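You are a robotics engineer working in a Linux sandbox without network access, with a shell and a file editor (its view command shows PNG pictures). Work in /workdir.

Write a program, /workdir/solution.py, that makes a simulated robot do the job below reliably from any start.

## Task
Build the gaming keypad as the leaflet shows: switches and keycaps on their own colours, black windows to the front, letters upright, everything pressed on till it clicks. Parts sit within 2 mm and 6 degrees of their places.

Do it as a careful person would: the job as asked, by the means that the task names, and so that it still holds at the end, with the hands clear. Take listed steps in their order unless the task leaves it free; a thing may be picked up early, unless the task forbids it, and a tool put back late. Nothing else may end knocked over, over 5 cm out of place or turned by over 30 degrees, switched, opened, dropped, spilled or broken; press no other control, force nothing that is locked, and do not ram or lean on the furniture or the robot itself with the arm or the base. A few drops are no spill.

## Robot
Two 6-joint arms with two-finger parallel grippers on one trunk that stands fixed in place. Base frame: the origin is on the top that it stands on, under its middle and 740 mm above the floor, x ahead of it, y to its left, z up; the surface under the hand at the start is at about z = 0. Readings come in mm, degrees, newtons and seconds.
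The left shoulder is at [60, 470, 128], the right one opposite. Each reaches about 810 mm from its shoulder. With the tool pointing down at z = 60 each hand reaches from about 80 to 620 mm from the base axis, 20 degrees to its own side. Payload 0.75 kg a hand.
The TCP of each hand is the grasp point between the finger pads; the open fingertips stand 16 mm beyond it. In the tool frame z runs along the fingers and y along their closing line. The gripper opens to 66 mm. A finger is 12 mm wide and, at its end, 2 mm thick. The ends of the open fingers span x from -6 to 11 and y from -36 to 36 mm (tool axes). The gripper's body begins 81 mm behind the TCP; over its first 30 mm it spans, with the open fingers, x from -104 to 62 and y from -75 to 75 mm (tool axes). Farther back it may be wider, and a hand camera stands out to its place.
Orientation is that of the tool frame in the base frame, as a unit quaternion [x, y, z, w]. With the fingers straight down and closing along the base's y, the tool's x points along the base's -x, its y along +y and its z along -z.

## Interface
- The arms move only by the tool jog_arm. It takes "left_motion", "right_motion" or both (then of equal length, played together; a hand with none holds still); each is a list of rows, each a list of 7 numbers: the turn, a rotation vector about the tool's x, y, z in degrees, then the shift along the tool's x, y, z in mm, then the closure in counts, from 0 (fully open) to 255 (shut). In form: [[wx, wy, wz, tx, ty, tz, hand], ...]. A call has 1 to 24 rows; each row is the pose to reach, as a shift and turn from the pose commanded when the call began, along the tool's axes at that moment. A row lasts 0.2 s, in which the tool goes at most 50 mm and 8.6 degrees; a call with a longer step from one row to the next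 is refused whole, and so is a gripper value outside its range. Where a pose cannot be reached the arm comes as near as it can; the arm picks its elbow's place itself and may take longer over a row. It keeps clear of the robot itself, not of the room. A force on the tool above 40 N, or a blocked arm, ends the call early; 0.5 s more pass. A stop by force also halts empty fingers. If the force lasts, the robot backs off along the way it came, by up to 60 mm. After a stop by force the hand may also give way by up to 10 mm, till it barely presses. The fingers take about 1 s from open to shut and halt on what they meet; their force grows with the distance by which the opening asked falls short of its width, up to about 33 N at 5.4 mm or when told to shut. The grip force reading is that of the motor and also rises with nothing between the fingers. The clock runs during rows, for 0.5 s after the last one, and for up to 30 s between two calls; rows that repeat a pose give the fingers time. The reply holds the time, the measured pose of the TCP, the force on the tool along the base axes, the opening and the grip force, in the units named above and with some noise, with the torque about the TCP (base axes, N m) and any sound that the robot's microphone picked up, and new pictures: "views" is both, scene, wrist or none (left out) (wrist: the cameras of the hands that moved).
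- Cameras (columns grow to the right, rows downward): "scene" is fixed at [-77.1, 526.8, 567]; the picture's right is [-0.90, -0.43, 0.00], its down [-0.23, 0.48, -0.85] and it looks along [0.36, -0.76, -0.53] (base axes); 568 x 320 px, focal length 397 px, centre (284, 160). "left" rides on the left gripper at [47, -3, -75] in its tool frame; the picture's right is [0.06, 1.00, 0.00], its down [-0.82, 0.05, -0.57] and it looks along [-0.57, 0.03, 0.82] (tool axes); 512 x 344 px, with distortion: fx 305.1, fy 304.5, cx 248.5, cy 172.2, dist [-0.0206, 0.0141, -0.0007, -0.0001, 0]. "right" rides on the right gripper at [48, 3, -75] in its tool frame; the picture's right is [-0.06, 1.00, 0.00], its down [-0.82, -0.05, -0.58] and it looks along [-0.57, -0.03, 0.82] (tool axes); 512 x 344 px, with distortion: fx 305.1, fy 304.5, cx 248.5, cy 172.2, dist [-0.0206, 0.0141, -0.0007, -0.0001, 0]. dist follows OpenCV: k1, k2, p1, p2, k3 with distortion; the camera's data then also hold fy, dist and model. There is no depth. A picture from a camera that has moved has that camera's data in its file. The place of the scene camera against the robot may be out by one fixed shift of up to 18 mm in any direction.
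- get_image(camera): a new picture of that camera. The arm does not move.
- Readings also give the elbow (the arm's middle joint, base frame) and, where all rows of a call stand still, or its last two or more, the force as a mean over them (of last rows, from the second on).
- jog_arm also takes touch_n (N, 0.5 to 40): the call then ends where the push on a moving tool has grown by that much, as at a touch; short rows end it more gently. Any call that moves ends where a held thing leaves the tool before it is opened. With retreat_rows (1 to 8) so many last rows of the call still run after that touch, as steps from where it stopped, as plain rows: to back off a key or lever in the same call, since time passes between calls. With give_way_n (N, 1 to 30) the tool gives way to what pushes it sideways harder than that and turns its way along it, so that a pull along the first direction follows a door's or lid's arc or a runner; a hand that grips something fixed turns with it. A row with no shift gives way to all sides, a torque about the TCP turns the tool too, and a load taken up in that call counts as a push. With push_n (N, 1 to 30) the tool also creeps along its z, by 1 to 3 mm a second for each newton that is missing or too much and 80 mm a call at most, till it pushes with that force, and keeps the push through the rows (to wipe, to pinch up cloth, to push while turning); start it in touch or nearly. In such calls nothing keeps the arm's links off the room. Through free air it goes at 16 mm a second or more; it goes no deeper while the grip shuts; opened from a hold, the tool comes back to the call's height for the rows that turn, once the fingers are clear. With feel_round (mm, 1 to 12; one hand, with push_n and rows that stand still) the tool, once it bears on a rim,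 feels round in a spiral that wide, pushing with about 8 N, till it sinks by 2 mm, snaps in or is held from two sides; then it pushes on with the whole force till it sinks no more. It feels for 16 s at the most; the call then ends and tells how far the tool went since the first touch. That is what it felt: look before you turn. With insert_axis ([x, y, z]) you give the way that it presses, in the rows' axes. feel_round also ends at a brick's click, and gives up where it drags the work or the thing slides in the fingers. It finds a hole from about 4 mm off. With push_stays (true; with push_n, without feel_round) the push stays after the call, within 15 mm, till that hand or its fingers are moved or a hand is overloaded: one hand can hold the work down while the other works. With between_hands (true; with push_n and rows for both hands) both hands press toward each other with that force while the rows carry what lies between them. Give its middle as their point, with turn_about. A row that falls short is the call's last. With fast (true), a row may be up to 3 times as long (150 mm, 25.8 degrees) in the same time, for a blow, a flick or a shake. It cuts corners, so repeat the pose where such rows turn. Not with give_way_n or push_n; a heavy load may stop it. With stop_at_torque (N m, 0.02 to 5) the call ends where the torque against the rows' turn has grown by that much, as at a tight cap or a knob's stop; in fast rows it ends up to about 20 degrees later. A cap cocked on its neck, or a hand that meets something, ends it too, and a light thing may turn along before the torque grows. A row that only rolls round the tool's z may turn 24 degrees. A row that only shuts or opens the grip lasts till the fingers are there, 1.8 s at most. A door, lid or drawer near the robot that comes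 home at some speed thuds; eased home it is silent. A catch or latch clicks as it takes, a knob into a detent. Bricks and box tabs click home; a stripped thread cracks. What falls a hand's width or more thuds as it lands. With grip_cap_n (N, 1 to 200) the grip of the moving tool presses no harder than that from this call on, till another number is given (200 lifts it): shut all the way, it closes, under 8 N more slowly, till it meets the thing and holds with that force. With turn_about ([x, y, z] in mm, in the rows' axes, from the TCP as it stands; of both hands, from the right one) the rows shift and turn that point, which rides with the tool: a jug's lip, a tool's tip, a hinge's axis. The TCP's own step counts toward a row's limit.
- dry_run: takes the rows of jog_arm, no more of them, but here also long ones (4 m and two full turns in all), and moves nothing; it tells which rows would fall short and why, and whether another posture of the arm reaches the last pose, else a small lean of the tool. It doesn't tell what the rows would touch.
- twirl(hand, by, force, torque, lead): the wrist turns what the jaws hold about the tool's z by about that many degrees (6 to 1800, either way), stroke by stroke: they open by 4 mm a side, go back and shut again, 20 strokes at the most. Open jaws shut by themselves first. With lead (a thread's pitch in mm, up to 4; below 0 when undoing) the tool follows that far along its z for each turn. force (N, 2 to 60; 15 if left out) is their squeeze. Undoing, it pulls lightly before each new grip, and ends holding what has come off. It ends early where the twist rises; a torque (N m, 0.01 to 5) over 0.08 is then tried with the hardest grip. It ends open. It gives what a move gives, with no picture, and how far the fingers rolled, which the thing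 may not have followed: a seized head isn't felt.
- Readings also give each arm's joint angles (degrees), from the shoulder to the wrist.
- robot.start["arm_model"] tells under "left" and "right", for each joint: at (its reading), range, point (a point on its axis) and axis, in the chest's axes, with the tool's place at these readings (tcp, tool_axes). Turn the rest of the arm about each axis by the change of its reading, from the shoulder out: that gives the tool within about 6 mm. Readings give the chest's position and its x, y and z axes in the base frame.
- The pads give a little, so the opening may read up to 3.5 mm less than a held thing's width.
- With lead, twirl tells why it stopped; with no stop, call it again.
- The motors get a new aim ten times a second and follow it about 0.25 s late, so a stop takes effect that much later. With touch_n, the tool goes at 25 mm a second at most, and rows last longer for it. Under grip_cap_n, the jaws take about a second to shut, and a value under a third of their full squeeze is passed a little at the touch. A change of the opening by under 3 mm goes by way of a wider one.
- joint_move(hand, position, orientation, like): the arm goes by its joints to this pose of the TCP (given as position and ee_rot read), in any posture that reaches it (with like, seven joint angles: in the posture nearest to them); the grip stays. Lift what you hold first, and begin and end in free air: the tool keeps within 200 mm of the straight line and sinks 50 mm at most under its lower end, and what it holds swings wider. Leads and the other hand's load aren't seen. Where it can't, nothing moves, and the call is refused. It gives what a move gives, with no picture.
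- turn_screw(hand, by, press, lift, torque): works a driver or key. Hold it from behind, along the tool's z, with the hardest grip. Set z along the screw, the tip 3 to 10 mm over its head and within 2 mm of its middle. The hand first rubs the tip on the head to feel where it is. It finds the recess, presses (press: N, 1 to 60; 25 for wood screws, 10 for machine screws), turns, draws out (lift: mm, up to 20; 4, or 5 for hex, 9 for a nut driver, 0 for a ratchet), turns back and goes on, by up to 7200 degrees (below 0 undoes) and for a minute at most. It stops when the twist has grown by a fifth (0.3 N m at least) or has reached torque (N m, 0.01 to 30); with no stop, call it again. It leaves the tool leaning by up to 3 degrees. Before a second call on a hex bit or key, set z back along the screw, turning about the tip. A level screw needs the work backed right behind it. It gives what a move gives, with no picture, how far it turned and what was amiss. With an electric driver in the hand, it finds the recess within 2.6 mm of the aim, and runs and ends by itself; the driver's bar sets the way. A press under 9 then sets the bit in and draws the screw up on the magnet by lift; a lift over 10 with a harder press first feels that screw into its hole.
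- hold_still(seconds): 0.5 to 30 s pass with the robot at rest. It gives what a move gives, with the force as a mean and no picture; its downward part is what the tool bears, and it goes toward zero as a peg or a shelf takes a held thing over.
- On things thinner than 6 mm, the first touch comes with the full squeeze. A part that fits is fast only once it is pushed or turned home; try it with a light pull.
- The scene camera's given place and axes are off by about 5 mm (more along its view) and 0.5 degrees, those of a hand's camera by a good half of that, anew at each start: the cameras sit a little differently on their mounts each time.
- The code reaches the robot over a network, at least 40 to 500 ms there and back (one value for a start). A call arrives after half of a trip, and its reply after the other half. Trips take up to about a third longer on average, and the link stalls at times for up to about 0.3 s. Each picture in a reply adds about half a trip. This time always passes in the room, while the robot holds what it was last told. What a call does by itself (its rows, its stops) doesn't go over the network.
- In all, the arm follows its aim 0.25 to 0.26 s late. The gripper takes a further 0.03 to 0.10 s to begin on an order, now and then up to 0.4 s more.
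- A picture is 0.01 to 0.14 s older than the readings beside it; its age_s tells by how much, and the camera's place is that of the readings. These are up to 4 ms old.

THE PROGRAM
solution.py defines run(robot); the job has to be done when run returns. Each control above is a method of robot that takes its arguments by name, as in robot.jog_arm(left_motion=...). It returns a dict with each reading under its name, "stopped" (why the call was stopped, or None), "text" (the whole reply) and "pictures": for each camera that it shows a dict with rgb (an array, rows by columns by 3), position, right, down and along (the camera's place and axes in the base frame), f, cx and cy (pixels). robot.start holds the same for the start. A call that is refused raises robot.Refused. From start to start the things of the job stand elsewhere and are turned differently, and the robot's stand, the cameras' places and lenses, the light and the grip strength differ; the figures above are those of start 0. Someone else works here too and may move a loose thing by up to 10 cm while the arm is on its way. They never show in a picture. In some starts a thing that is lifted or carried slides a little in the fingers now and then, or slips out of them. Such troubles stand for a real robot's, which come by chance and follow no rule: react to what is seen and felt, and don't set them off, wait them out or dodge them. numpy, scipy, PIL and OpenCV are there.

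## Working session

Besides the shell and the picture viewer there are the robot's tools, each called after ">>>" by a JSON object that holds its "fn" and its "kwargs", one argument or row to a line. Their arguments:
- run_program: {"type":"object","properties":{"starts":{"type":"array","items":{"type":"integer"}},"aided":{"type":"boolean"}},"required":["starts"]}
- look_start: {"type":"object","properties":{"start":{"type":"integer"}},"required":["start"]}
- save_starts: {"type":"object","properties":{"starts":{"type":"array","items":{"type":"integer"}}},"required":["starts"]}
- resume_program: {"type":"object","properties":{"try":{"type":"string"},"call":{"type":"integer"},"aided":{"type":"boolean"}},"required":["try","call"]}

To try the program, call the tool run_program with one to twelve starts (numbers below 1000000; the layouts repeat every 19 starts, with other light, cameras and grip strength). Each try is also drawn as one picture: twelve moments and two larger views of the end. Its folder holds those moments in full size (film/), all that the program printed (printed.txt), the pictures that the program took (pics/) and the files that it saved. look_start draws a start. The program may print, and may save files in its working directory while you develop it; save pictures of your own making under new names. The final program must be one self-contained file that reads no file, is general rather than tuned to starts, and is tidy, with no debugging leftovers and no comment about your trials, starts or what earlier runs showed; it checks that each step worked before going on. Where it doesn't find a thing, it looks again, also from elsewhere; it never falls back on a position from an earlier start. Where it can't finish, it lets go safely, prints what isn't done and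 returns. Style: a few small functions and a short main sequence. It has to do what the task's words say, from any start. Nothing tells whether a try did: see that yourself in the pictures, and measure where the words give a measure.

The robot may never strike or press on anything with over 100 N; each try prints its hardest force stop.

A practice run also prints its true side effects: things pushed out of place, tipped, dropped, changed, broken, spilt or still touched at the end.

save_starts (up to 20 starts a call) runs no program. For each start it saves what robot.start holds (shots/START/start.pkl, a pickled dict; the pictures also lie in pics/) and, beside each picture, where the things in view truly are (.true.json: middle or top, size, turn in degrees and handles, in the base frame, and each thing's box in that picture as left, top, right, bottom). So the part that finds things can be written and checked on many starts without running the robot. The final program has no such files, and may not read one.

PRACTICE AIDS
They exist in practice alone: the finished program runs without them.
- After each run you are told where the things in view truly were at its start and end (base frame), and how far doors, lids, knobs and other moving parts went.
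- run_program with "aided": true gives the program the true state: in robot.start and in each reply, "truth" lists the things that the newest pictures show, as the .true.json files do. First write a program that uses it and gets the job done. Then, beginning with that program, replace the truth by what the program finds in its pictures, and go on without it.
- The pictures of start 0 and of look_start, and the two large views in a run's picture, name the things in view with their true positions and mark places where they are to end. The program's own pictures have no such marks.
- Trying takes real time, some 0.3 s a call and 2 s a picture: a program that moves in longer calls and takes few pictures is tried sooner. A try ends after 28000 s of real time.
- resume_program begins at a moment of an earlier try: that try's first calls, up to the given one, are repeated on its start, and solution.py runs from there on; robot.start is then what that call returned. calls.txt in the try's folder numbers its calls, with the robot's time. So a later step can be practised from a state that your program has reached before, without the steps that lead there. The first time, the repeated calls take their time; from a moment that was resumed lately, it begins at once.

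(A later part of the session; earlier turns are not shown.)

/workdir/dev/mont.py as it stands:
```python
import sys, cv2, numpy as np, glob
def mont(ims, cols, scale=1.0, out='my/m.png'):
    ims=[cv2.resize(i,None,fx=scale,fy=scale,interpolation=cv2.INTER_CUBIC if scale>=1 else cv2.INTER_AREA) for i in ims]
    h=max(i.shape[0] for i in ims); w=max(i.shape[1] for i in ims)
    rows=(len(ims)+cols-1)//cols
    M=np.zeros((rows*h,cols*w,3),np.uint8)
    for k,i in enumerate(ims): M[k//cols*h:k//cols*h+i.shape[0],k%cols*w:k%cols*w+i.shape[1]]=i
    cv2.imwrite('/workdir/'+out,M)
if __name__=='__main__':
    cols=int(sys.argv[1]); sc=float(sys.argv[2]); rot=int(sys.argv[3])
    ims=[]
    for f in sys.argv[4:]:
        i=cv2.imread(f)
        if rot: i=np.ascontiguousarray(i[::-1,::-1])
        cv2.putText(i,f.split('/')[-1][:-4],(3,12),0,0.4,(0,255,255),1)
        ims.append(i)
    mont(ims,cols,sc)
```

View /workdir/my/m.png

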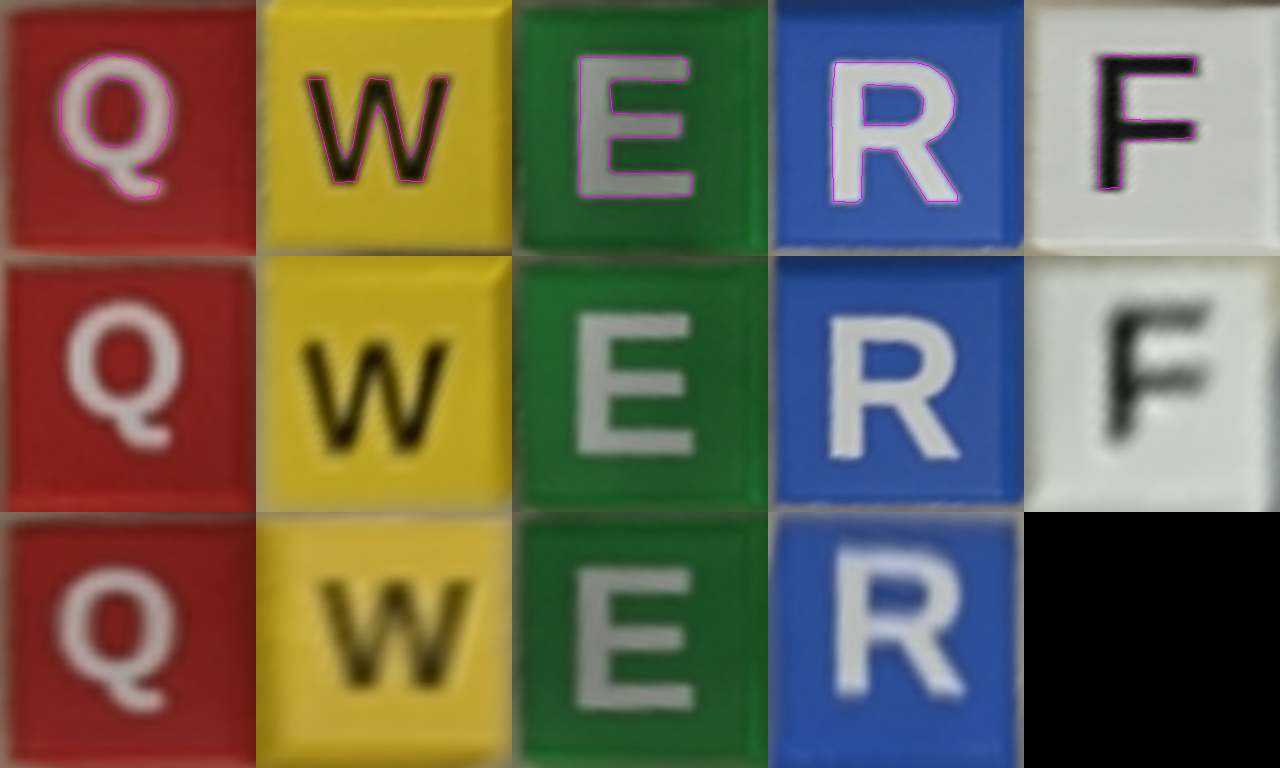

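```bash
cd /workdir; ls -la . dev runs my | head -100; cat dev/kin.py; cat dev/arm1.py
```

```text
.:
total 40
drwxr-xr-x  8 agent agent 4096 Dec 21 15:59 .
drwxr-xr-x 22 root  root  4096 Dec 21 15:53 ..
drwxr-xr-x  2 agent agent 4096 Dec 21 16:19 dev
drwxr-xr-x  2 agent agent 4096 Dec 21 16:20 my
drwxr-xr-x  2 agent agent 4096 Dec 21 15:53 pics
drwxr-xr-x  8 agent agent 4096 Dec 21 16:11 runs
drwxr-xr-x 21 agent agent 4096 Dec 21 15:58 shots
-rw-r--r--  1 agent agent 6566 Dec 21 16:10 solution.py
drwxr-xr-x  3 agent agent 4096 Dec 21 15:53 start0

dev:
total 68
drwxr-xr-x 2 agent agent  4096 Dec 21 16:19 .
drwxr-xr-x 8 agent agent  4096 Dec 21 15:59 ..
-rw-r--r-- 1 agent agent  2486 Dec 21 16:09 an1.py
-rw-r--r-- 1 agent agent  2939 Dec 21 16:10 arm1.py
-rw-r--r-- 1 agent agent  1632 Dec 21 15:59 base0.py
-rw-r--r-- 1 agent agent   352 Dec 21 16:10 crop.py
-rw-r--r-- 1 agent agent  2910 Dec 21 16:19 fitparts.py
-rw-r--r-- 1 agent agent  1833 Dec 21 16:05 kin.py
-rw-r--r-- 1 agent agent   806 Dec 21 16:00 mont.py
-rw-r--r-- 1 agent agent  1230 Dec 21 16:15 rect.py
-rw-r--r-- 1 agent agent 10263 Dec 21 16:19 shapes_dev.py
-rw-r--r-- 1 agent agent   978 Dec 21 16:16 tools.py
-rw-r--r-- 1 agent agent  9481 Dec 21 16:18 vis.py

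my:
total 13592
drwxr-xr-x 2 agent agent    4096 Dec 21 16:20 .
drwxr-xr-x 8 agent agent    4096 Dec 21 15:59 ..
-rw-r--r-- 1 agent agent    4310 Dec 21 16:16 casefit.pkl
-rw-r--r-- 1 agent agent   14247 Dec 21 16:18 fl.pkl
-rw-r--r-- 1 agent agent  866663 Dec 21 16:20 m.png
-rw-r--r-- 1 agent agent 2155059 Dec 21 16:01 m1.png
-rw-r--r-- 1 agent agent    8817 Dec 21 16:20 parts.pkl
-rw-r--r-- 1 agent agent 3449461 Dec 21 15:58 scenes0.png
-rw-r--r-- 1 agent agent 3437090 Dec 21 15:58 scenes12.png
-rw-r--r-- 1 agent agent  527253 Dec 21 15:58 scenes18.png
-rw-r--r-- 1 agent agent 3424076 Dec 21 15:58 scenes6.png

runs:
total 32
drwxr-xr-x 8 agent agent 4096 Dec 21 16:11 .
drwxr-xr-x 8 agent agent 4096 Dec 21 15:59 ..
drwxr-xr-x 3 agent agent 4096 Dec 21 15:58 002_start1
drwxr-xr-x 4 agent agent 4096 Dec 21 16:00 003_start3
drwxr-xr-x 4 agent agent 4096 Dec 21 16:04 004_start3
drwxr-xr-x 4 agent agent 4096 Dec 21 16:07 005_start3
drwxr-xr-x 4 agent agent 4096 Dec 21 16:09 006_start3
drwxr-xr-x 4 agent agent 4096 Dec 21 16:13 007_start3
import numpy as np, cv2, pickle, json, time
from scipy.spatial.transform import Rotation as Rot
np.set_printoptions(precision=2, suppress=True, linewidth=200)
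DOWN = np.diag([-1.0, 1.0, -1.0])
JOINTS = [0, 1, 3, 4, 5, 6]
def turn(v): return cv2.Rodrigues(np.radians(np.asarray(v, float)))[0]
def turn_of(R): return Rot.from_matrix(R).as_rotvec(degrees=True)
def pose(p=(0, 0, 0), R=np.eye(3)):
    T = np.eye(4); T[:3, :3] = R; T[:3, 3] = p
    return T
def inv(T): return pose(-T[:3, :3].T @ T[:3, 3], T[:3, :3].T)
def down(yaw): return turn([0, 0, yaw]) @ DOWN
class Chain:
    def __init__(s, start, side):
        m = start['arm_model'][side]
        chest = np.round(start['chest position'])
        s.at = np.array(m['at'])[JOINTS]
        s.points = np.array(m['point'])[JOINTS] + chest
        s.axes = np.array(m['axis'])[JOINTS]; s.axes /= np.linalg.norm(s.axes, axis=1)[:, None]
        s.range = np.array(m['range'])[JOINTS]
        s.home = pose(np.array(m['tcp']) + chest, Rot.from_matrix(np.array(m['tool_axes']).T).as_matrix())
    def forward(s, q):
        T, pts, axs = np.eye(4), [], []
        for p, a, d in zip(s.points, s.axes, q - s.at):
            pts.append(T[:3, :3] @ p + T[:3, 3]); axs.append(T[:3, :3] @ a)
            R = turn(a * d)
            T = T @ pose(p - R @ p, R)
        T = T @ s.home
        axs = np.array(axs)
        return T, np.vstack([np.radians(np.cross(axs, T[:3, 3] - np.array(pts))).T, axs.T])
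    def inverse(s, T, q):
        q = np.array(q, float)
        for _ in range(60):
            F, J = s.forward(q)
            e = np.r_[T[:3, 3] - F[:3, 3], turn_of(T[:3, :3] @ F[:3, :3].T)]
            d = np.linalg.solve(J.T @ J + 1e-4 * np.eye(6), J.T @ e)
            q += d * min(1, 15 / (np.abs(d).max() + 1e-9))
            if np.abs(e).max() < 1e-3: break
        return q
BIAS = np.array([0, -0.9, -0.55, 0, 0, 0])
BAND = np.array([0.28, 0.62, 0.42, 0.12, 0.15, 0.3])
LOG = []
class Arm:
    def __init__(s, robot, side):
        s.robot, s.side, s.grip = robot, side, 0
        s.chain = Chain(robot.start, side)
        s.take(robot.start); s.cmd = s.T.copy(); s.qc = s.q.copy()
    def take(s, r):
        s.r = r
        s.T = pose(r[s.side + '_position'], Rot.from_quat(r[s.side + '_ee_rot']).as_matrix())
        s.q = np.array(r[s.side + '_joint angles'])[JOINTS]
        s.w = r[s.side + '_width']
        LOG.append(dict(side=s.side, qc=getattr(s, 'qc', None), r={k: v for k, v in r.items() if k not in ('pictures', 'arm_model')}, pics={k: v for k, v in r['pictures'].items()}))
        return r
    def play(s, qs, **kw):
        out = []
        for q in qs:
            T = s.chain.forward(q)[0]; D = inv(s.cmd) @ T
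            out.append([*map(float, turn_of(D[:3, :3])), *map(float, D[:3, 3]), s.grip])
        s.cmd = T; s.qc = q
        return s.take(s.robot.jog_arm(**{s.side + '_motion': out}, **kw))
    def jm(s, p, R):
        r = s.robot.joint_move(hand=s.side, position=list(map(float, p)), orientation=Rot.from_matrix(R).as_quat().tolist())
        s.take(r); s.cmd = pose(p, R); s.qc = s.chain.inverse(s.cmd, s.q)
    def go(s, p, R, step=40, **kw):
        q = s.chain.inverse(pose(p, R), s.q)
        qc = q + BIAS + BAND * np.clip((q - s.q) / 0.15, -1, 1)
        T = s.chain.forward(qc)[0]
        n = int(max(1, np.ceil(np.linalg.norm((T - s.cmd)[:3, 3]) / step), np.ceil(np.linalg.norm(turn_of(T[:3, :3] @ s.cmd[:3, :3].T)) / 7)))
        qs = list(np.linspace(s.qc, qc, n + 1)[1:])
        while len(qs) > 24:
            s.play(qs[:24]); qs = qs[24:]
        return s.play(qs, **kw)
    def hand(s, g, **kw):
        s.grip = g
        return s.play([s.qc], **kw)
    def pic(s):
        return s.take(s.robot.get_image(camera=s.side))['pictures'][s.side]
def save(robot):
    pickle.dump(dict(log=LOG, start={k: v for k, v in robot.start.items() if k != 'pictures'}), open('log.pkl', 'wb'))
def project(pic, P):
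    R = np.array([pic['right'], pic['down'], pic['along']]); c = (np.array(P) - pic['position']) @ R.T
    return c[..., :2] / c[..., 2:] * pic['f'] + [pic['cx'], pic['cy']]
def onplane(pic, uv, z):
    R = np.array([pic['right'], pic['down'], pic['along']])
    d = np.r_[(np.array(uv) - [pic['cx'], pic['cy']]) / pic['f'], 1] @ R
    return pic['position'] + d * (z - pic['position'][2]) / d[2]
def blob(pic, hue, P):
    hsv = cv2.cvtColor(np.ascontiguousarray(pic['rgb']), cv2.COLOR_RGB2HSV).astype(int)
    m = ((np.abs((hsv[..., 0] - hue + 90) % 180 - 90) < 12) & (hsv[..., 1] > 130) & (hsv[..., 2] > 50)).astype(np.uint8)
    n, lab, st, c = cv2.connectedComponentsWithStats(m)
    uv = project(pic, P)
    k = min((k for k in range(1, n) if st[k, 4] > 150), key=lambda k: np.linalg.norm(c[k] - uv))
    return onplane(pic, st[k, :2] + st[k, 2:4] / 2, P[2])
```

```bash
cd /workdir; cat dev/vis.py; cat dev/tools.py; cat dev/shapes_dev.py
```

```text
HUES = {'red': 0, 'yellow': 50, 'gold': 43, 'green': 132, 'blue': 222, 'purple': 272}
TONES = ['any', 'black', 'white', 'grey', 'dark', *HUES]
def smooth(x, low, high): return np.clip((x - low) / (high - low), 0, 1)
def likeness(rgb, tone):
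    """How much each pixel looks like a tone, from 0 to 1."""
    top, low = rgb.max(-1), rgb.min(-1)
    strength = (top - low) / (top + 12)
    if tone in HUES:
        r, g, b = rgb[..., 0], rgb[..., 1], rgb[..., 2]
        hue = np.degrees(np.arctan2(1.732 * (g - b), 2 * r - g - b))
        off = np.abs((hue - HUES[tone] + 180) % 360 - 180)
        return smooth(off, 30, 16) * smooth(strength, 0.25, 0.42)
    if tone == 'any':
        return np.ones_like(top)
    if tone == 'black':
        return smooth(top, 130, 70)
    return smooth(strength, 0.55, 0.3)
def box(w, d, x=0, y=0, r=0):
    """Outline of a rectangle, with corners rounded by r."""
    pts = []
    for k, (sx, sy) in enumerate([(1, 1), (-1, 1), (-1, -1), (1, -1)]):
        for a in np.radians(90 * k + np.array([0, 30, 60, 90] if r else [0])):
            pts.append([x + sx * (w / 2 - r) + r * np.cos(a), y + sy * (d / 2 - r) + r * np.sin(a)])
    return np.array(pts)
def disc(d, x=0, y=0, n=24):
    a = np.arange(n) * 2 * np.pi / n
    return np.c_[x + d / 2 * np.cos(a), y + d / 2 * np.sin(a)]
def lift(outline, z): return np.c_[outline, np.broadcast_to(z, len(outline))]
def flat(outline, z, tone, level): return [(lift(np.array(outline, float), z), tone, level)]
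def solid(low, z0, high, z1, tone, top=None):
    a, b, level = lift(low, z0), lift(high, z1), (np.mean(z0) + np.mean(z1)) / 2
    sides = [(np.array([a[k - 1], a[k], b[k], b[k - 1]]), tone, level) for k in range(len(a))]
    return sides + [(a[::-1], tone, level), (b, top or tone, level)]
class Shape:
    def __init__(s, faces, spacing, counts=None):
        s.corners = np.vstack([f[0] for f in faces])
        s.ends = np.cumsum([len(f[0]) for f in faces])
        s.tones = np.array([TONES.index(f[1]) for f in faces])
        s.levels = np.array([f[2] for f in faces])
        s.anchors = np.array([f[0][0] for f in faces])
        after = np.vstack([np.roll(f[0], -1, 0) for f in faces])
        owner = np.repeat(np.arange(len(faces)), [len(f[0]) for f in faces])
        s.normals = np.add.reduceat(np.cross(s.corners, after), np.r_[0, s.ends[:-1]])
        s.normals /= np.linalg.norm(s.normals, axis=1)[:, None]
        side = after - s.corners
        length = np.linalg.norm(side, axis=1)
        s.counts = counts = np.round(length / spacing).astype(int) if counts is None else counts
        k = np.repeat(np.arange(len(side)), counts)
        share = np.concatenate([(np.arange(n) + 0.5) / n for n in counts if n])
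        s.points, s.tangents, s.owner = s.corners[k] + side[k] * share[:, None], side[k] / length[k, None], owner[k]
def carry(T, P): return np.asarray(P, float) @ T[:3, :3].T + T[:3, 3]
class View:
    def __init__(s, picture, eye=None):
        s.f = np.array([picture['f'], picture.get('fy', picture['f'])]); s.c = np.array([picture['cx'], picture['cy']])
        K = np.array([[s.f[0], 0, s.c[0]], [0, s.f[1], s.c[1]], [0, 0, 1]])
        rgb = np.ascontiguousarray(picture['rgb'], np.float32)
        s.size = rgb.shape[1::-1]
        maps = cv2.initUndistortRectifyMap(K, np.array(picture.get('dist', [0.] * 5), float), None, K, s.size, cv2.CV_32FC1)
        s.rgb = cv2.remap(rgb, *maps, cv2.INTER_CUBIC, borderMode=cv2.BORDER_REPLICATE).clip(0, 255)
        s.eye = pose(picture['position'], Rot.from_matrix(np.array([picture['right'], picture['down'], picture['along']]).T).as_matrix()) if eye is None else eye
    def project(s, P):
        c = carry(inv(s.eye), P)
        return c[..., :2] / np.maximum(c[..., 2:], 5) * s.f + s.c
    def on_level(s, uv, z):
        d = s.eye[:3, :3] @ np.r_[(np.array(uv) - s.c) / s.f, 1]
        return s.eye[:3, 3] + d * (z - s.eye[2, 3]) / min(d[2], -0.05)
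    def draw(s, items, zoom=2):
        """Which face shows at each pixel; later items cover earlier ones."""
        labels = np.zeros((s.size[1] * zoom, s.size[0] * zoom), np.uint16)
        tones, normals = [np.zeros(1, int)], [np.zeros((1, 3))]
        first, firsts = 1, []
        for shape, T in items:
            eye = carry(inv(T), s.eye[:3, 3])
            uv = np.round(((s.project(carry(T, shape.corners)) + 0.5) * zoom - 0.5) * 16).astype(np.int32)
            polygons = np.split(uv, shape.ends[:-1])
            facing = ((eye - shape.anchors) * shape.normals).sum(1) > 0
            for k in np.argsort(-np.abs(shape.levels - eye[2]), kind='stable'):
                if facing[k]:
                    cv2.fillPoly(labels, [polygons[k]], int(first + k), shift=4)
            firsts.append(first); first += len(shape.tones)
            tones.append(shape.tones); normals.append(shape.normals @ T[:3, :3].T)
        return labels, firsts, np.concatenate(tones), np.vstack(normals)
    def spots(s, shape, T, k):
        P = carry(T, shape.points[k])
        uv = s.project(P)
        d = s.project(P + 0.1 * shape.tangents[k] @ T[:3, :3].T) - uv
        d /= np.linalg.norm(d, axis=1)[:, None] + 1e-9
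        return uv, np.c_[-d[:, 1], d[:, 0]]
    def contour(s, shape, T, behind=(), before=()):
        """The edge points that should show, with the tones inside and outside of each."""
        labels, firsts, tones, normals = s.draw([*behind, (shape, T), *before])
        first = firsts[len(behind)]
        uv, out = s.spots(shape, T, slice(None))
        at = np.round((uv[:, None] + out[:, None] * np.array([-1.7, -0.8, 0.8, 1.7])[:, None] + 0.5) * 2 - 0.5).astype(int)
        inside = ((uv > 3) & (uv < np.array(s.size) - 4)).all(1)
        at[~inside] = 0
        seen = labels[at[..., 1], at[..., 0]].astype(int)
        own, tone = shape.owner + first, tones[seen]
        mine = (seen >= first) & (seen < first + len(shape.tones))
        flush = (normals[seen[:, 1]] * normals[own]).sum(1) > 0.85
        facing = ((carry(inv(T), s.eye[:3, 3]) - shape.anchors) * shape.normals).sum(1) > 0
        keep = inside & facing[shape.owner] & mine[:, 1] & flush & (tone[:, 1] == tones[own]) & (tone[:, 0] == tone[:, 1]) & (tone[:, 2] == tone[:, 3])
        keep &= (seen[:, 2:] < first + len(shape.tones)).all(1)
        keep &= (tone[:, 2] != tone[:, 1]) | ~mine[:, 2]
        k = np.flatnonzero(keep)
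        return k, tone[k, 1], tone[k, 2]
    def profiles(s, uv, out, inner, outer, reach):
        """For each edge point, how well each place along its normal suits that edge."""
        t = np.arange(-reach - 2, reach + 2.01, 0.5)
        at = uv[:, None] + out[:, None] * t[:, None]
        along = out[:, None, ::-1] * [1, -1]
        line = sum(cv2.remap(s.rgb, (at + k * along).astype(np.float32), None, cv2.INTER_LINEAR, borderMode=cv2.BORDER_REPLICATE) for k in (-0.8, 0, 0.8)) / 3
        step = line[:, 5:-3] - line[:, 3:-5]
        slope = np.sqrt((step ** 2).mean(-1))
        a, b = line[:, 1:-7], line[:, 7:-1]
        suit = slope / (slope + 5)
        for tone in set(inner) | set(outer):
            name = TONES[tone]
            for rows, near, far, other, sign in ((inner == tone, a, b, outer, 1), (outer == tone, b, a, inner, -1)):
                if name != 'any' and rows.any():
                    suit[rows] *= 0.1 + 0.9 * likeness(near[rows], name)
                    if name == 'black':
                        suit[rows] *= 0.05 + 0.95 * smooth((far[rows].max(-1) + 5) / (near[rows].max(-1) + 5), 1.15, 1.8)
                    elif name in HUES:
                        suit[rows] *= 1 - 0.6 * likeness(far[rows], name) * (other[rows] <= 4)[:, None]
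        peak = np.zeros_like(slope, bool)
        peak[:, 1:-1] = (slope[:, 1:-1] >= slope[:, :-2]) & (slope[:, 1:-1] > slope[:, 2:])
        return t[4:-4], suit * peak, slope
    def match(s, uv, out, inner, outer, reach):
        t, suit, slope = s.profiles(uv, out, inner, outer, reach)
        j = (suit * np.exp(-(t / reach) ** 2)).argmax(1).clip(1, len(t) - 2)
        i = np.arange(len(j))
        l, m, r = slope[i, j - 1], slope[i, j], slope[i, j + 1]
        return t[j] + 0.5 * np.clip(0.5 * (r - l) / (2 * m - l - r + 1e-6), -0.5, 0.5), suit[i, j]
def moved(T, d): return pose(T[:3, 3] + d[:3], turn(d[3:]) @ T[:3, :3])
def offset(A, B): return np.r_[A[:3, 3] - B[:3, 3], turn_of(A[:3, :3] @ B[:3, :3].T)]
def fit(view, shape, T, spread, behind=(), before=(), reaches=(8, 5, 3, 2, 2), prior=None):
    prior = T if prior is None else prior
    stiff = np.diag(1 / np.array(spread, float) ** 2)
    for reach in reaches:
        k, inner, outer = view.contour(shape, T, behind, before)
        if len(k) < 8:
            return T, 0.0, stiff
        uv, out = view.spots(shape, T, k)
        shift, suit = view.match(uv, out, inner, outer, reach)
        goal = (uv * out).sum(1) + shift
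        for _ in range(4):
            P = carry(T, shape.points[k])
            c = carry(inv(view.eye), P)
            miss = goal - (view.project(P) * out).sum(1)
            g = out * view.f / c[:, 2:]
            g = np.c_[g, -(g * c[:, :2]).sum(1) / c[:, 2]] @ view.eye[:3, :3].T
            J = np.c_[g, np.radians(np.cross(P - T[:3, 3], g))]
            w = suit / (1 + (miss / (0.3 * reach)) ** 2) / (0.3 * reach) ** 2
            H = J.T @ (J * w[:, None]) + stiff
            T = moved(T, np.linalg.solve(H, J.T @ (w * miss) + stiff @ offset(prior, T)))
    return T, float(np.mean(smooth(suit, 0.1, 0.5) * np.exp(-(miss / 0.9) ** 2))), H
exec(open('/workdir/dev/kin.py').read()); exec(open('/workdir/dev/vis.py').read())
import sys; sys.path.insert(0,'/workdir/dev')
from mont import mont
def loadpic(f):
    j=json.load(open(f[:-4]+'.json')); j['rgb']=cv2.imread(f)[...,::-1]; return j
def overlay(view, items, zoom=2, roi=None, before=(), text=None):
    im=cv2.resize(view.rgb[...,::-1].astype(np.uint8),None,fx=zoom,fy=zoom,interpolation=cv2.INTER_CUBIC)
    for n,(shape,T) in enumerate(items):
        k,inner,outer=view.contour(shape,T,items[:n],list(items[n+1:])+list(before))
        if not len(k): continue
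        uv,out=view.spots(shape,T,k)
        for p in (uv+.5)*zoom-.5: cv2.circle(im,tuple(int(v) for v in np.round(p*4)),4,(255,0,255),-1,cv2.LINE_AA,2)
    if roi is not None:
        x,y,r=roi; im=cv2.getRectSubPix(im,(int(2*r*zoom),int(2*r*zoom)),(float(x*zoom),float(y*zoom)))
    im=np.ascontiguousarray(im[::-1,::-1])
    if text: cv2.putText(im,text,(3,14),0,.5,(0,255,255),1)
    return im
COLOURS=['red','yellow','green','blue','white']
def case_faces(p):
    o=box(p['L'],p['W'],r=p['r']); H=p['H']
    f=solid(o,-H,o,0,'dark')+flat(box(p['L']-2*p['rim'],p['W']-2*p['rim'],r=p['r']-p['rim']),0,'gold',-H/2)
    for i,c in enumerate(COLOURS):
        x=p['x0']+i*p['pitch']
        f+=flat(box(p['hole'],p['hole'],x,p['y0']),0,'any',-H/2)+flat(box(p['lw'],p['lh'],x,p['ly']),0,c,-H/2)
        o2=box(p['fw'],p['fh'],x,p['fz']); f+=[(np.c_[o2[:,0],np.full(4,-p['W']/2),o2[:,1]],c,-H/2)]
    f+=solid(disc(p['cd'],p['sx'],0,12),0,disc(p['cd'],p['sx'],0,12),p['ch'],'grey')+solid(disc(p['sd'],p['sx'],0,12),p['ch'],disc(p['sd'],p['sx'],0,12),p['sh'],'grey')
    return f
CASE=dict(L=132,W=48,r=5,H=16,rim=.5,x0=-50.5,pitch=19.05,y0=0,hole=14.4,lw=14,lh=9,ly=-15.5,fw=10,fh=5,fz=-8,cd=9.5,ch=5,sx=50,sd=6.2,sh=18)
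def switch_faces(p,c):
    f=solid(box(p['lo'],p['lo']),-p['d'],box(p['lo'],p['lo']),0,'white')+solid(box(p['fl'],p['fl']),0,box(p['fl'],p['fl']),p['ft'],'white')
    lv=(p['ft']+p['h'])/2
    f+=solid(box(p['b'],p['b']),p['ft'],box(p['tw'],p['td'],0,p['ty']),p['h'],c)
    f+=flat(box(p['gw'],p['gd'],0,p['gy']),p['h'],'white',lv)+flat(box(p['ww'],p['wd'],0,p['wy']),p['h'],'black',lv)
    for o in (box(p['sa'],p['sb']),box(p['sb'],p['sa'])): f+=solid(o,p['h'],o,p['st'],c)
    return f
SWITCH=dict(lo=13.8,d=5,fl=15.6,ft=.8,h=6,b=15.2,tw=12.6,td=12.6,ty=0,gw=6.4,gd=6.4,gy=0,ww=7.6,wd=2.2,wy=-5,sa=4.1,sb=1.3,st=9.6)
def cap_faces(p,c):
    top=box(p['tw'],p['td'],0,p['ty'])
    f=solid(box(p['b'],p['b']),0,top,p['h']+p['sl']*top[:,1],c)
    if c in LETTERS:
        for o,t in zip(LETTERS[c],('black' if c in('yellow','white') else 'white',c)):
            o=np.array(o,float); f+=flat(o,p['h']+p['sl']*o[:,1],t,f[0][2])
    return f
LETTERS={}
CAP=dict(b=18,tw=13.6,td=13.6,ty=0,h=9.6,sl=0)
def frame_faces(p):
    o=box(p['L'],p['W'],r=p['r'])
    return solid(o,0,o,p['H'],'purple')+flat(box(p['ww'],p['wd'],p['wx']),p['H'],'any',p['H']/2)+flat(disc(p['hd'],p['hx'],0,12),p['H'],'any',p['H']/2)
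FRAME=dict(L=132,W=48,r=5,H=8,ww=97,wd=20.5,wx=-12.4,hd=12,hx=50)
def knob_faces(p):
    return solid(disc(p['d']),0,disc(p['d']),p['h'],'grey')
KNOB=dict(d=20,h=15)
def case_faces(p):
    o=box(p['L'],p['W'],r=p['r']); H=p['H']
    f=solid(o,-H,o,0,'dark','gold')
    for i,c in enumerate(COLOURS):
        x=p['x0']+i*p['pitch']
        f+=flat(box(p['hole'],p['hole'],x,p['y0']),0,'any',-H/2)+flat(box(p['lw'],p['lh'],x,p['ly']),0,c,-H/2)
        o2=box(p['fw'],p['fh'],x,p['fz']); f+=[(np.c_[o2[:,0],np.full(4,-p['Wf']/2),o2[:,1]],c,-H/2)]
    f+=solid(disc(p['cd'],p['sx'],0,12),0,disc(p['cd'],p['sx'],0,12),p['ch'],'grey')+solid(disc(p['sd'],p['sx'],0,12),p['ch'],disc(p['sd'],p['sx'],0,12),p['sh'],'grey')
    return f
CASE.update(L=131.2,W=47.2,Wf=48)
def finger_faces(p,w):
    f=[]
    for s in (1,-1):
        def o(xa,xb,t): return box(xa-xb,t,(xa+xb)/2,s*(w/2+p['e']+t/2))
        f+=solid(o(p['xa1'],p['xb1'],p['t1']),-20,o(p['xa'],p['xb'],p['t0']),16,'black')
    return f
FINGER=dict(e=0,xa=6,xb=-6,t0=2,xa1=12,xb1=-6,t1=14)
def bundle(obs, params, free, rounds=(4,3,2,2,2), spacing=1.0, sig=1.0):
    """obs: dicts with view, T, make(params)->faces, spread, key (shared pose), before"""
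    keys=sorted({o['key'] for o in obs}); Ts={o['key']:o['T'] for o in obs}; T0=dict(Ts); sp={o['key']:o['spread'] for o in obs}
    p0=dict(params); n=len(free)+6*len(keys)
    for reach in rounds:
        H=np.zeros((n,n)); b=np.zeros(n); rs=[]
        for o in obs:
            v=o['view']; T=Ts[o['key']]; sh=Shape(o['make'](params),spacing)
            k,inner,outer=v.contour(sh,T,o.get('behind',()),o.get('before',()))
            if 'keep' in o: m=o['keep'](sh.points[k]); k,inner,outer=k[m],inner[m],outer[m]
            if len(k)<5: continue
            uv,out=v.spots(sh,T,k); miss,suit=v.match(uv,out,inner,outer,reach)
            J=np.zeros((len(k),n))
            for j,name in enumerate(free):
                s2=Shape(o['make']({**params,name:params[name]+.01}),spacing,sh.counts)
                J[:,j]=((v.project(carry(T,s2.points[k]))-uv)*out).sum(1)/.01
            c=len(free)+6*keys.index(o['key'])
            for j in range(6): J[:,c+j]=((v.project(carry(moved(T,np.eye(6)[j]*.01),sh.points[k]))-uv)*out).sum(1)/.01
            w=suit/(1+(miss/(.3*reach))**2)/.4
            H+=J.T@(J*w[:,None]); b+=J.T@(w*miss); rs.append(np.sqrt((w*miss**2).sum()/w.sum()))
        for j,name in enumerate(free): H[j,j]+=1/sig**2; b[j]+=(p0[name]-params[name])/sig**2
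        for i,key in enumerate(keys):
            c=len(free)+6*i; S=1/np.array(sp[key],float)**2
            H[c:c+6,c:c+6]+=np.diag(S); b[c:c+6]+=S*offset(T0[key],Ts[key])
        d=np.linalg.solve(H,b)
        for j,name in enumerate(free): params[name]+=d[j]
        for i,key in enumerate(keys): Ts[key]=moved(Ts[key],d[len(free)+6*i:][:6])
    sd=np.sqrt(np.diag(np.linalg.inv(H)))
    print('rms',np.round(np.mean(rs),3),' '.join(f'{nm}={params[nm]:.2f}({sd[j]:.2f})' for j,nm in enumerate(free)))
    for o in obs: o['T']=Ts[o['key']]
    return Ts
def search(view,shape,T,before=(),R=45):
    k,inner,outer=view.contour(shape,T,(),before)
    if len(k)<20: return T
    uv,out=view.spots(shape,T,k)
    t,suit,_=view.profiles(uv,out,inner,outer,R)
    suit=cv2.dilate(suit.astype(np.float32),np.ones((1,7)))
    g=np.mgrid[-R:R+1:2,-R:R+1:2].reshape(2,-1).T; g=g[np.linalg.norm(g,axis=1)<R]
    sc=suit[np.arange(len(k)),np.round((g@out.T+R)*2).astype(int)].mean(1)
    d=g[sc.argmax()]; z=carry(inv(view.eye),T[:3,3])[2]
    return moved(T,np.r_[view.eye[:3,:2]@(d/view.f*z),0,0,0])
def toolpose(r,side): return pose(r[side+'_position'],Rot.from_quat(r[side+'_ee_rot']).as_matrix())
CASE.update(L=131.1,W=46.7,H=16.1,x0=-50.2,y0=0,hole=14.4,ly=-15.55,fw=10.1,fh=5.2,fz=-7.6,cd=9.1,ch=5.8,sx=50,sd=6,sh=17.2)
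def finger_faces(p,w):
    f=[]
    for s in (1,-1):
        def o(xa,xb,t,e): return box(xa-xb,t,(xa+xb)/2,s*(w/2+e+t/2))
        f+=solid(o(p['xa1'],p['xb1'],p['t1'],p['e1']),-20,o(p['xa'],p['xb'],p['t0'],p['e']),p['zt'],'black')
    return f
FINGER=dict(e=0.5,e1=1,xa=6,xb=-5,t0=1,xa1=12,xb1=-6,t1=14,zt=16)
EYE={'left':pose([47.5,-2.85,-75.1],turn([-28.11,-26.44,83.62])),'right':pose([47.5,2.85,-75.2],turn([-26.89,-28.51,90.21]))}
def finger_faces(p,w):
    f=[]
    for s in (1,-1):
        c=np.array([[p['xa'],p['e'],p['za']],[p['xb'],p['eb'],p['zb']],[p['xb1'],p['eb1'],-20],[p['xa1'],p['ea1'],-20]])
        c[:,1]=s*(c[:,1]+w/2); f.append((c[::s],'black',0))
    return f
FINGER=dict(e=-.3,eb=-.3,xa=7,xb=-3,za=16,zb=16,xb1=-14,eb1=2.5,xa1=19,ea1=10)
def hand_shape(w):
    f=[]
    for s in (1,-1):
        c=np.array([[8.5,.5,16.8],[-1.15,-.1,15.2],[-13.7,3.26,-20.6],[15.9,17.3,-20.6]])
        big=np.array([c[0],c[1],c[1]+(c[2]-c[1])*2.1,[-30,120,-60],[20,120,-40],c[0]+(c[3]-c[0])*1.3])
        big[:,1]=s*(big[:,1]+w/2); f.append((big[::s],'black',0))
    sh=Shape(f,3); sh.normals[:]=[0,0,-1]; sh.anchors[:]=0
    return sh
def bundle2(obs, params, free, rounds=(4,3,2,2,2), spacing=1.0, sig=1.0, camspread=[3,3,3,1,1,1]):
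    keys=sorted({o['key'] for o in obs}); Ts={o['key']:o['T'] for o in obs}; T0=dict(Ts); sp={o['key']:o['spread'] for o in obs}
    views=list({id(o['view']):o['view'] for o in obs}.values()); E0=[v.eye.copy() for v in views]
    p0=dict(params); nf=len(free); nk=nf+6*len(keys); n=nk+6*len(views)
    for reach in rounds:
        H=np.zeros((n,n)); b=np.zeros(n); rs=[]
        for o in obs:
            v=o['view']; T=Ts[o['key']]; sh=Shape(o['make'](params),spacing)
            k,inner,outer=v.contour(sh,T,o.get('behind',()),[(v.hand,v.eye@inv(v.mount))] if not o.get('held') else ())
            if len(k)<5: continue
            uv,out=v.spots(sh,T,k); miss,suit=v.match(uv,out,inner,outer,reach)
            J=np.zeros((len(k),n)); P=carry(T,sh.points[k])
            for j,name in enumerate(free):
                if not name.startswith(o['pre']): continue
                s2=Shape(o['make']({**params,name:params[name]+.01}),spacing,sh.counts)
                J[:,j]=((v.project(carry(T,s2.points[k]))-uv)*out).sum(1)/.01
            c=nf+6*keys.index(o['key']); c2=nk+6*[id(x) for x in views].index(id(v)); E=v.eye
            for j in range(6):
                J[:,c+j]=((v.project(carry(moved(T,np.eye(6)[j]*.01),sh.points[k]))-uv)*out).sum(1)/.01
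                v.eye=moved(E,np.eye(6)[j]*.01); J[:,c2+j]=((v.project(P)-uv)*out).sum(1)/.01; v.eye=E
            w=suit/(1+(miss/(.3*reach))**2)/.4
            H+=J.T@(J*w[:,None]); b+=J.T@(w*miss); rs.append(np.sqrt((w*miss**2).sum()/(w.sum()+1e-9)))
        for j,name in enumerate(free): H[j,j]+=1/sig**2; b[j]+=(p0[name]-params[name])/sig**2
        for i,key in enumerate(keys):
            c=nf+6*i; S=1/np.array(sp[key],float)**2
            H[c:c+6,c:c+6]+=np.diag(S); b[c:c+6]+=S*offset(T0[key],Ts[key])
        for i,v in enumerate(views):
            c=nk+6*i; S=1/np.array(camspread,float)**2
            H[c:c+6,c:c+6]+=np.diag(S); b[c:c+6]+=S*offset(E0[i],v.eye)
        d=np.linalg.solve(H,b)
        for j,name in enumerate(free): params[name]+=d[j]
        for i,key in enumerate(keys): Ts[key]=moved(Ts[key],d[nf+6*i:][:6])
        for i,v in enumerate(views): v.eye=moved(v.eye,d[nk+6*i:][:6])
    sd=np.sqrt(np.diag(np.linalg.inv(H)))
    print('rms',np.round(np.mean(rs),3),' '.join(f'{nm}={params[nm]:.2f}({sd[j]:.2f})' for j,nm in enumerate(free)))
    for o in obs: o['T']=Ts[o['key']]
    return Ts
def sub(p,pre): return {k[len(pre):]:v for k,v in p.items() if k.startswith(pre)}
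def allparams(): return {**{'C_'+k:v for k,v in CASE.items()},**{'S_'+k:v for k,v in SWITCH.items()},**{'K_'+k:v for k,v in CAP.items()},**{'F_'+k:v for k,v in FRAME.items()},**{'N_'+k:v for k,v in KNOB.items()}}
def maker(name):
    if name=='case': return 'C_',lambda p:case_faces(sub(p,'C_'))
    if name=='frame': return 'F_',lambda p:frame_faces(sub(p,'F_'))
    if name=='knob': return 'N_',lambda p:knob_faces(sub(p,'N_'))
    c,k=name.split()
    return ('S_',lambda p:switch_faces(sub(p,'S_'),c)) if k=='switch' else ('K_',lambda p:cap_faces(sub(p,'K_'),c))
def short(n): return n.replace('key switch','switch').replace('keycap','cap').replace('keypad top ','').replace('keypad case','case').replace('volume ','')
```

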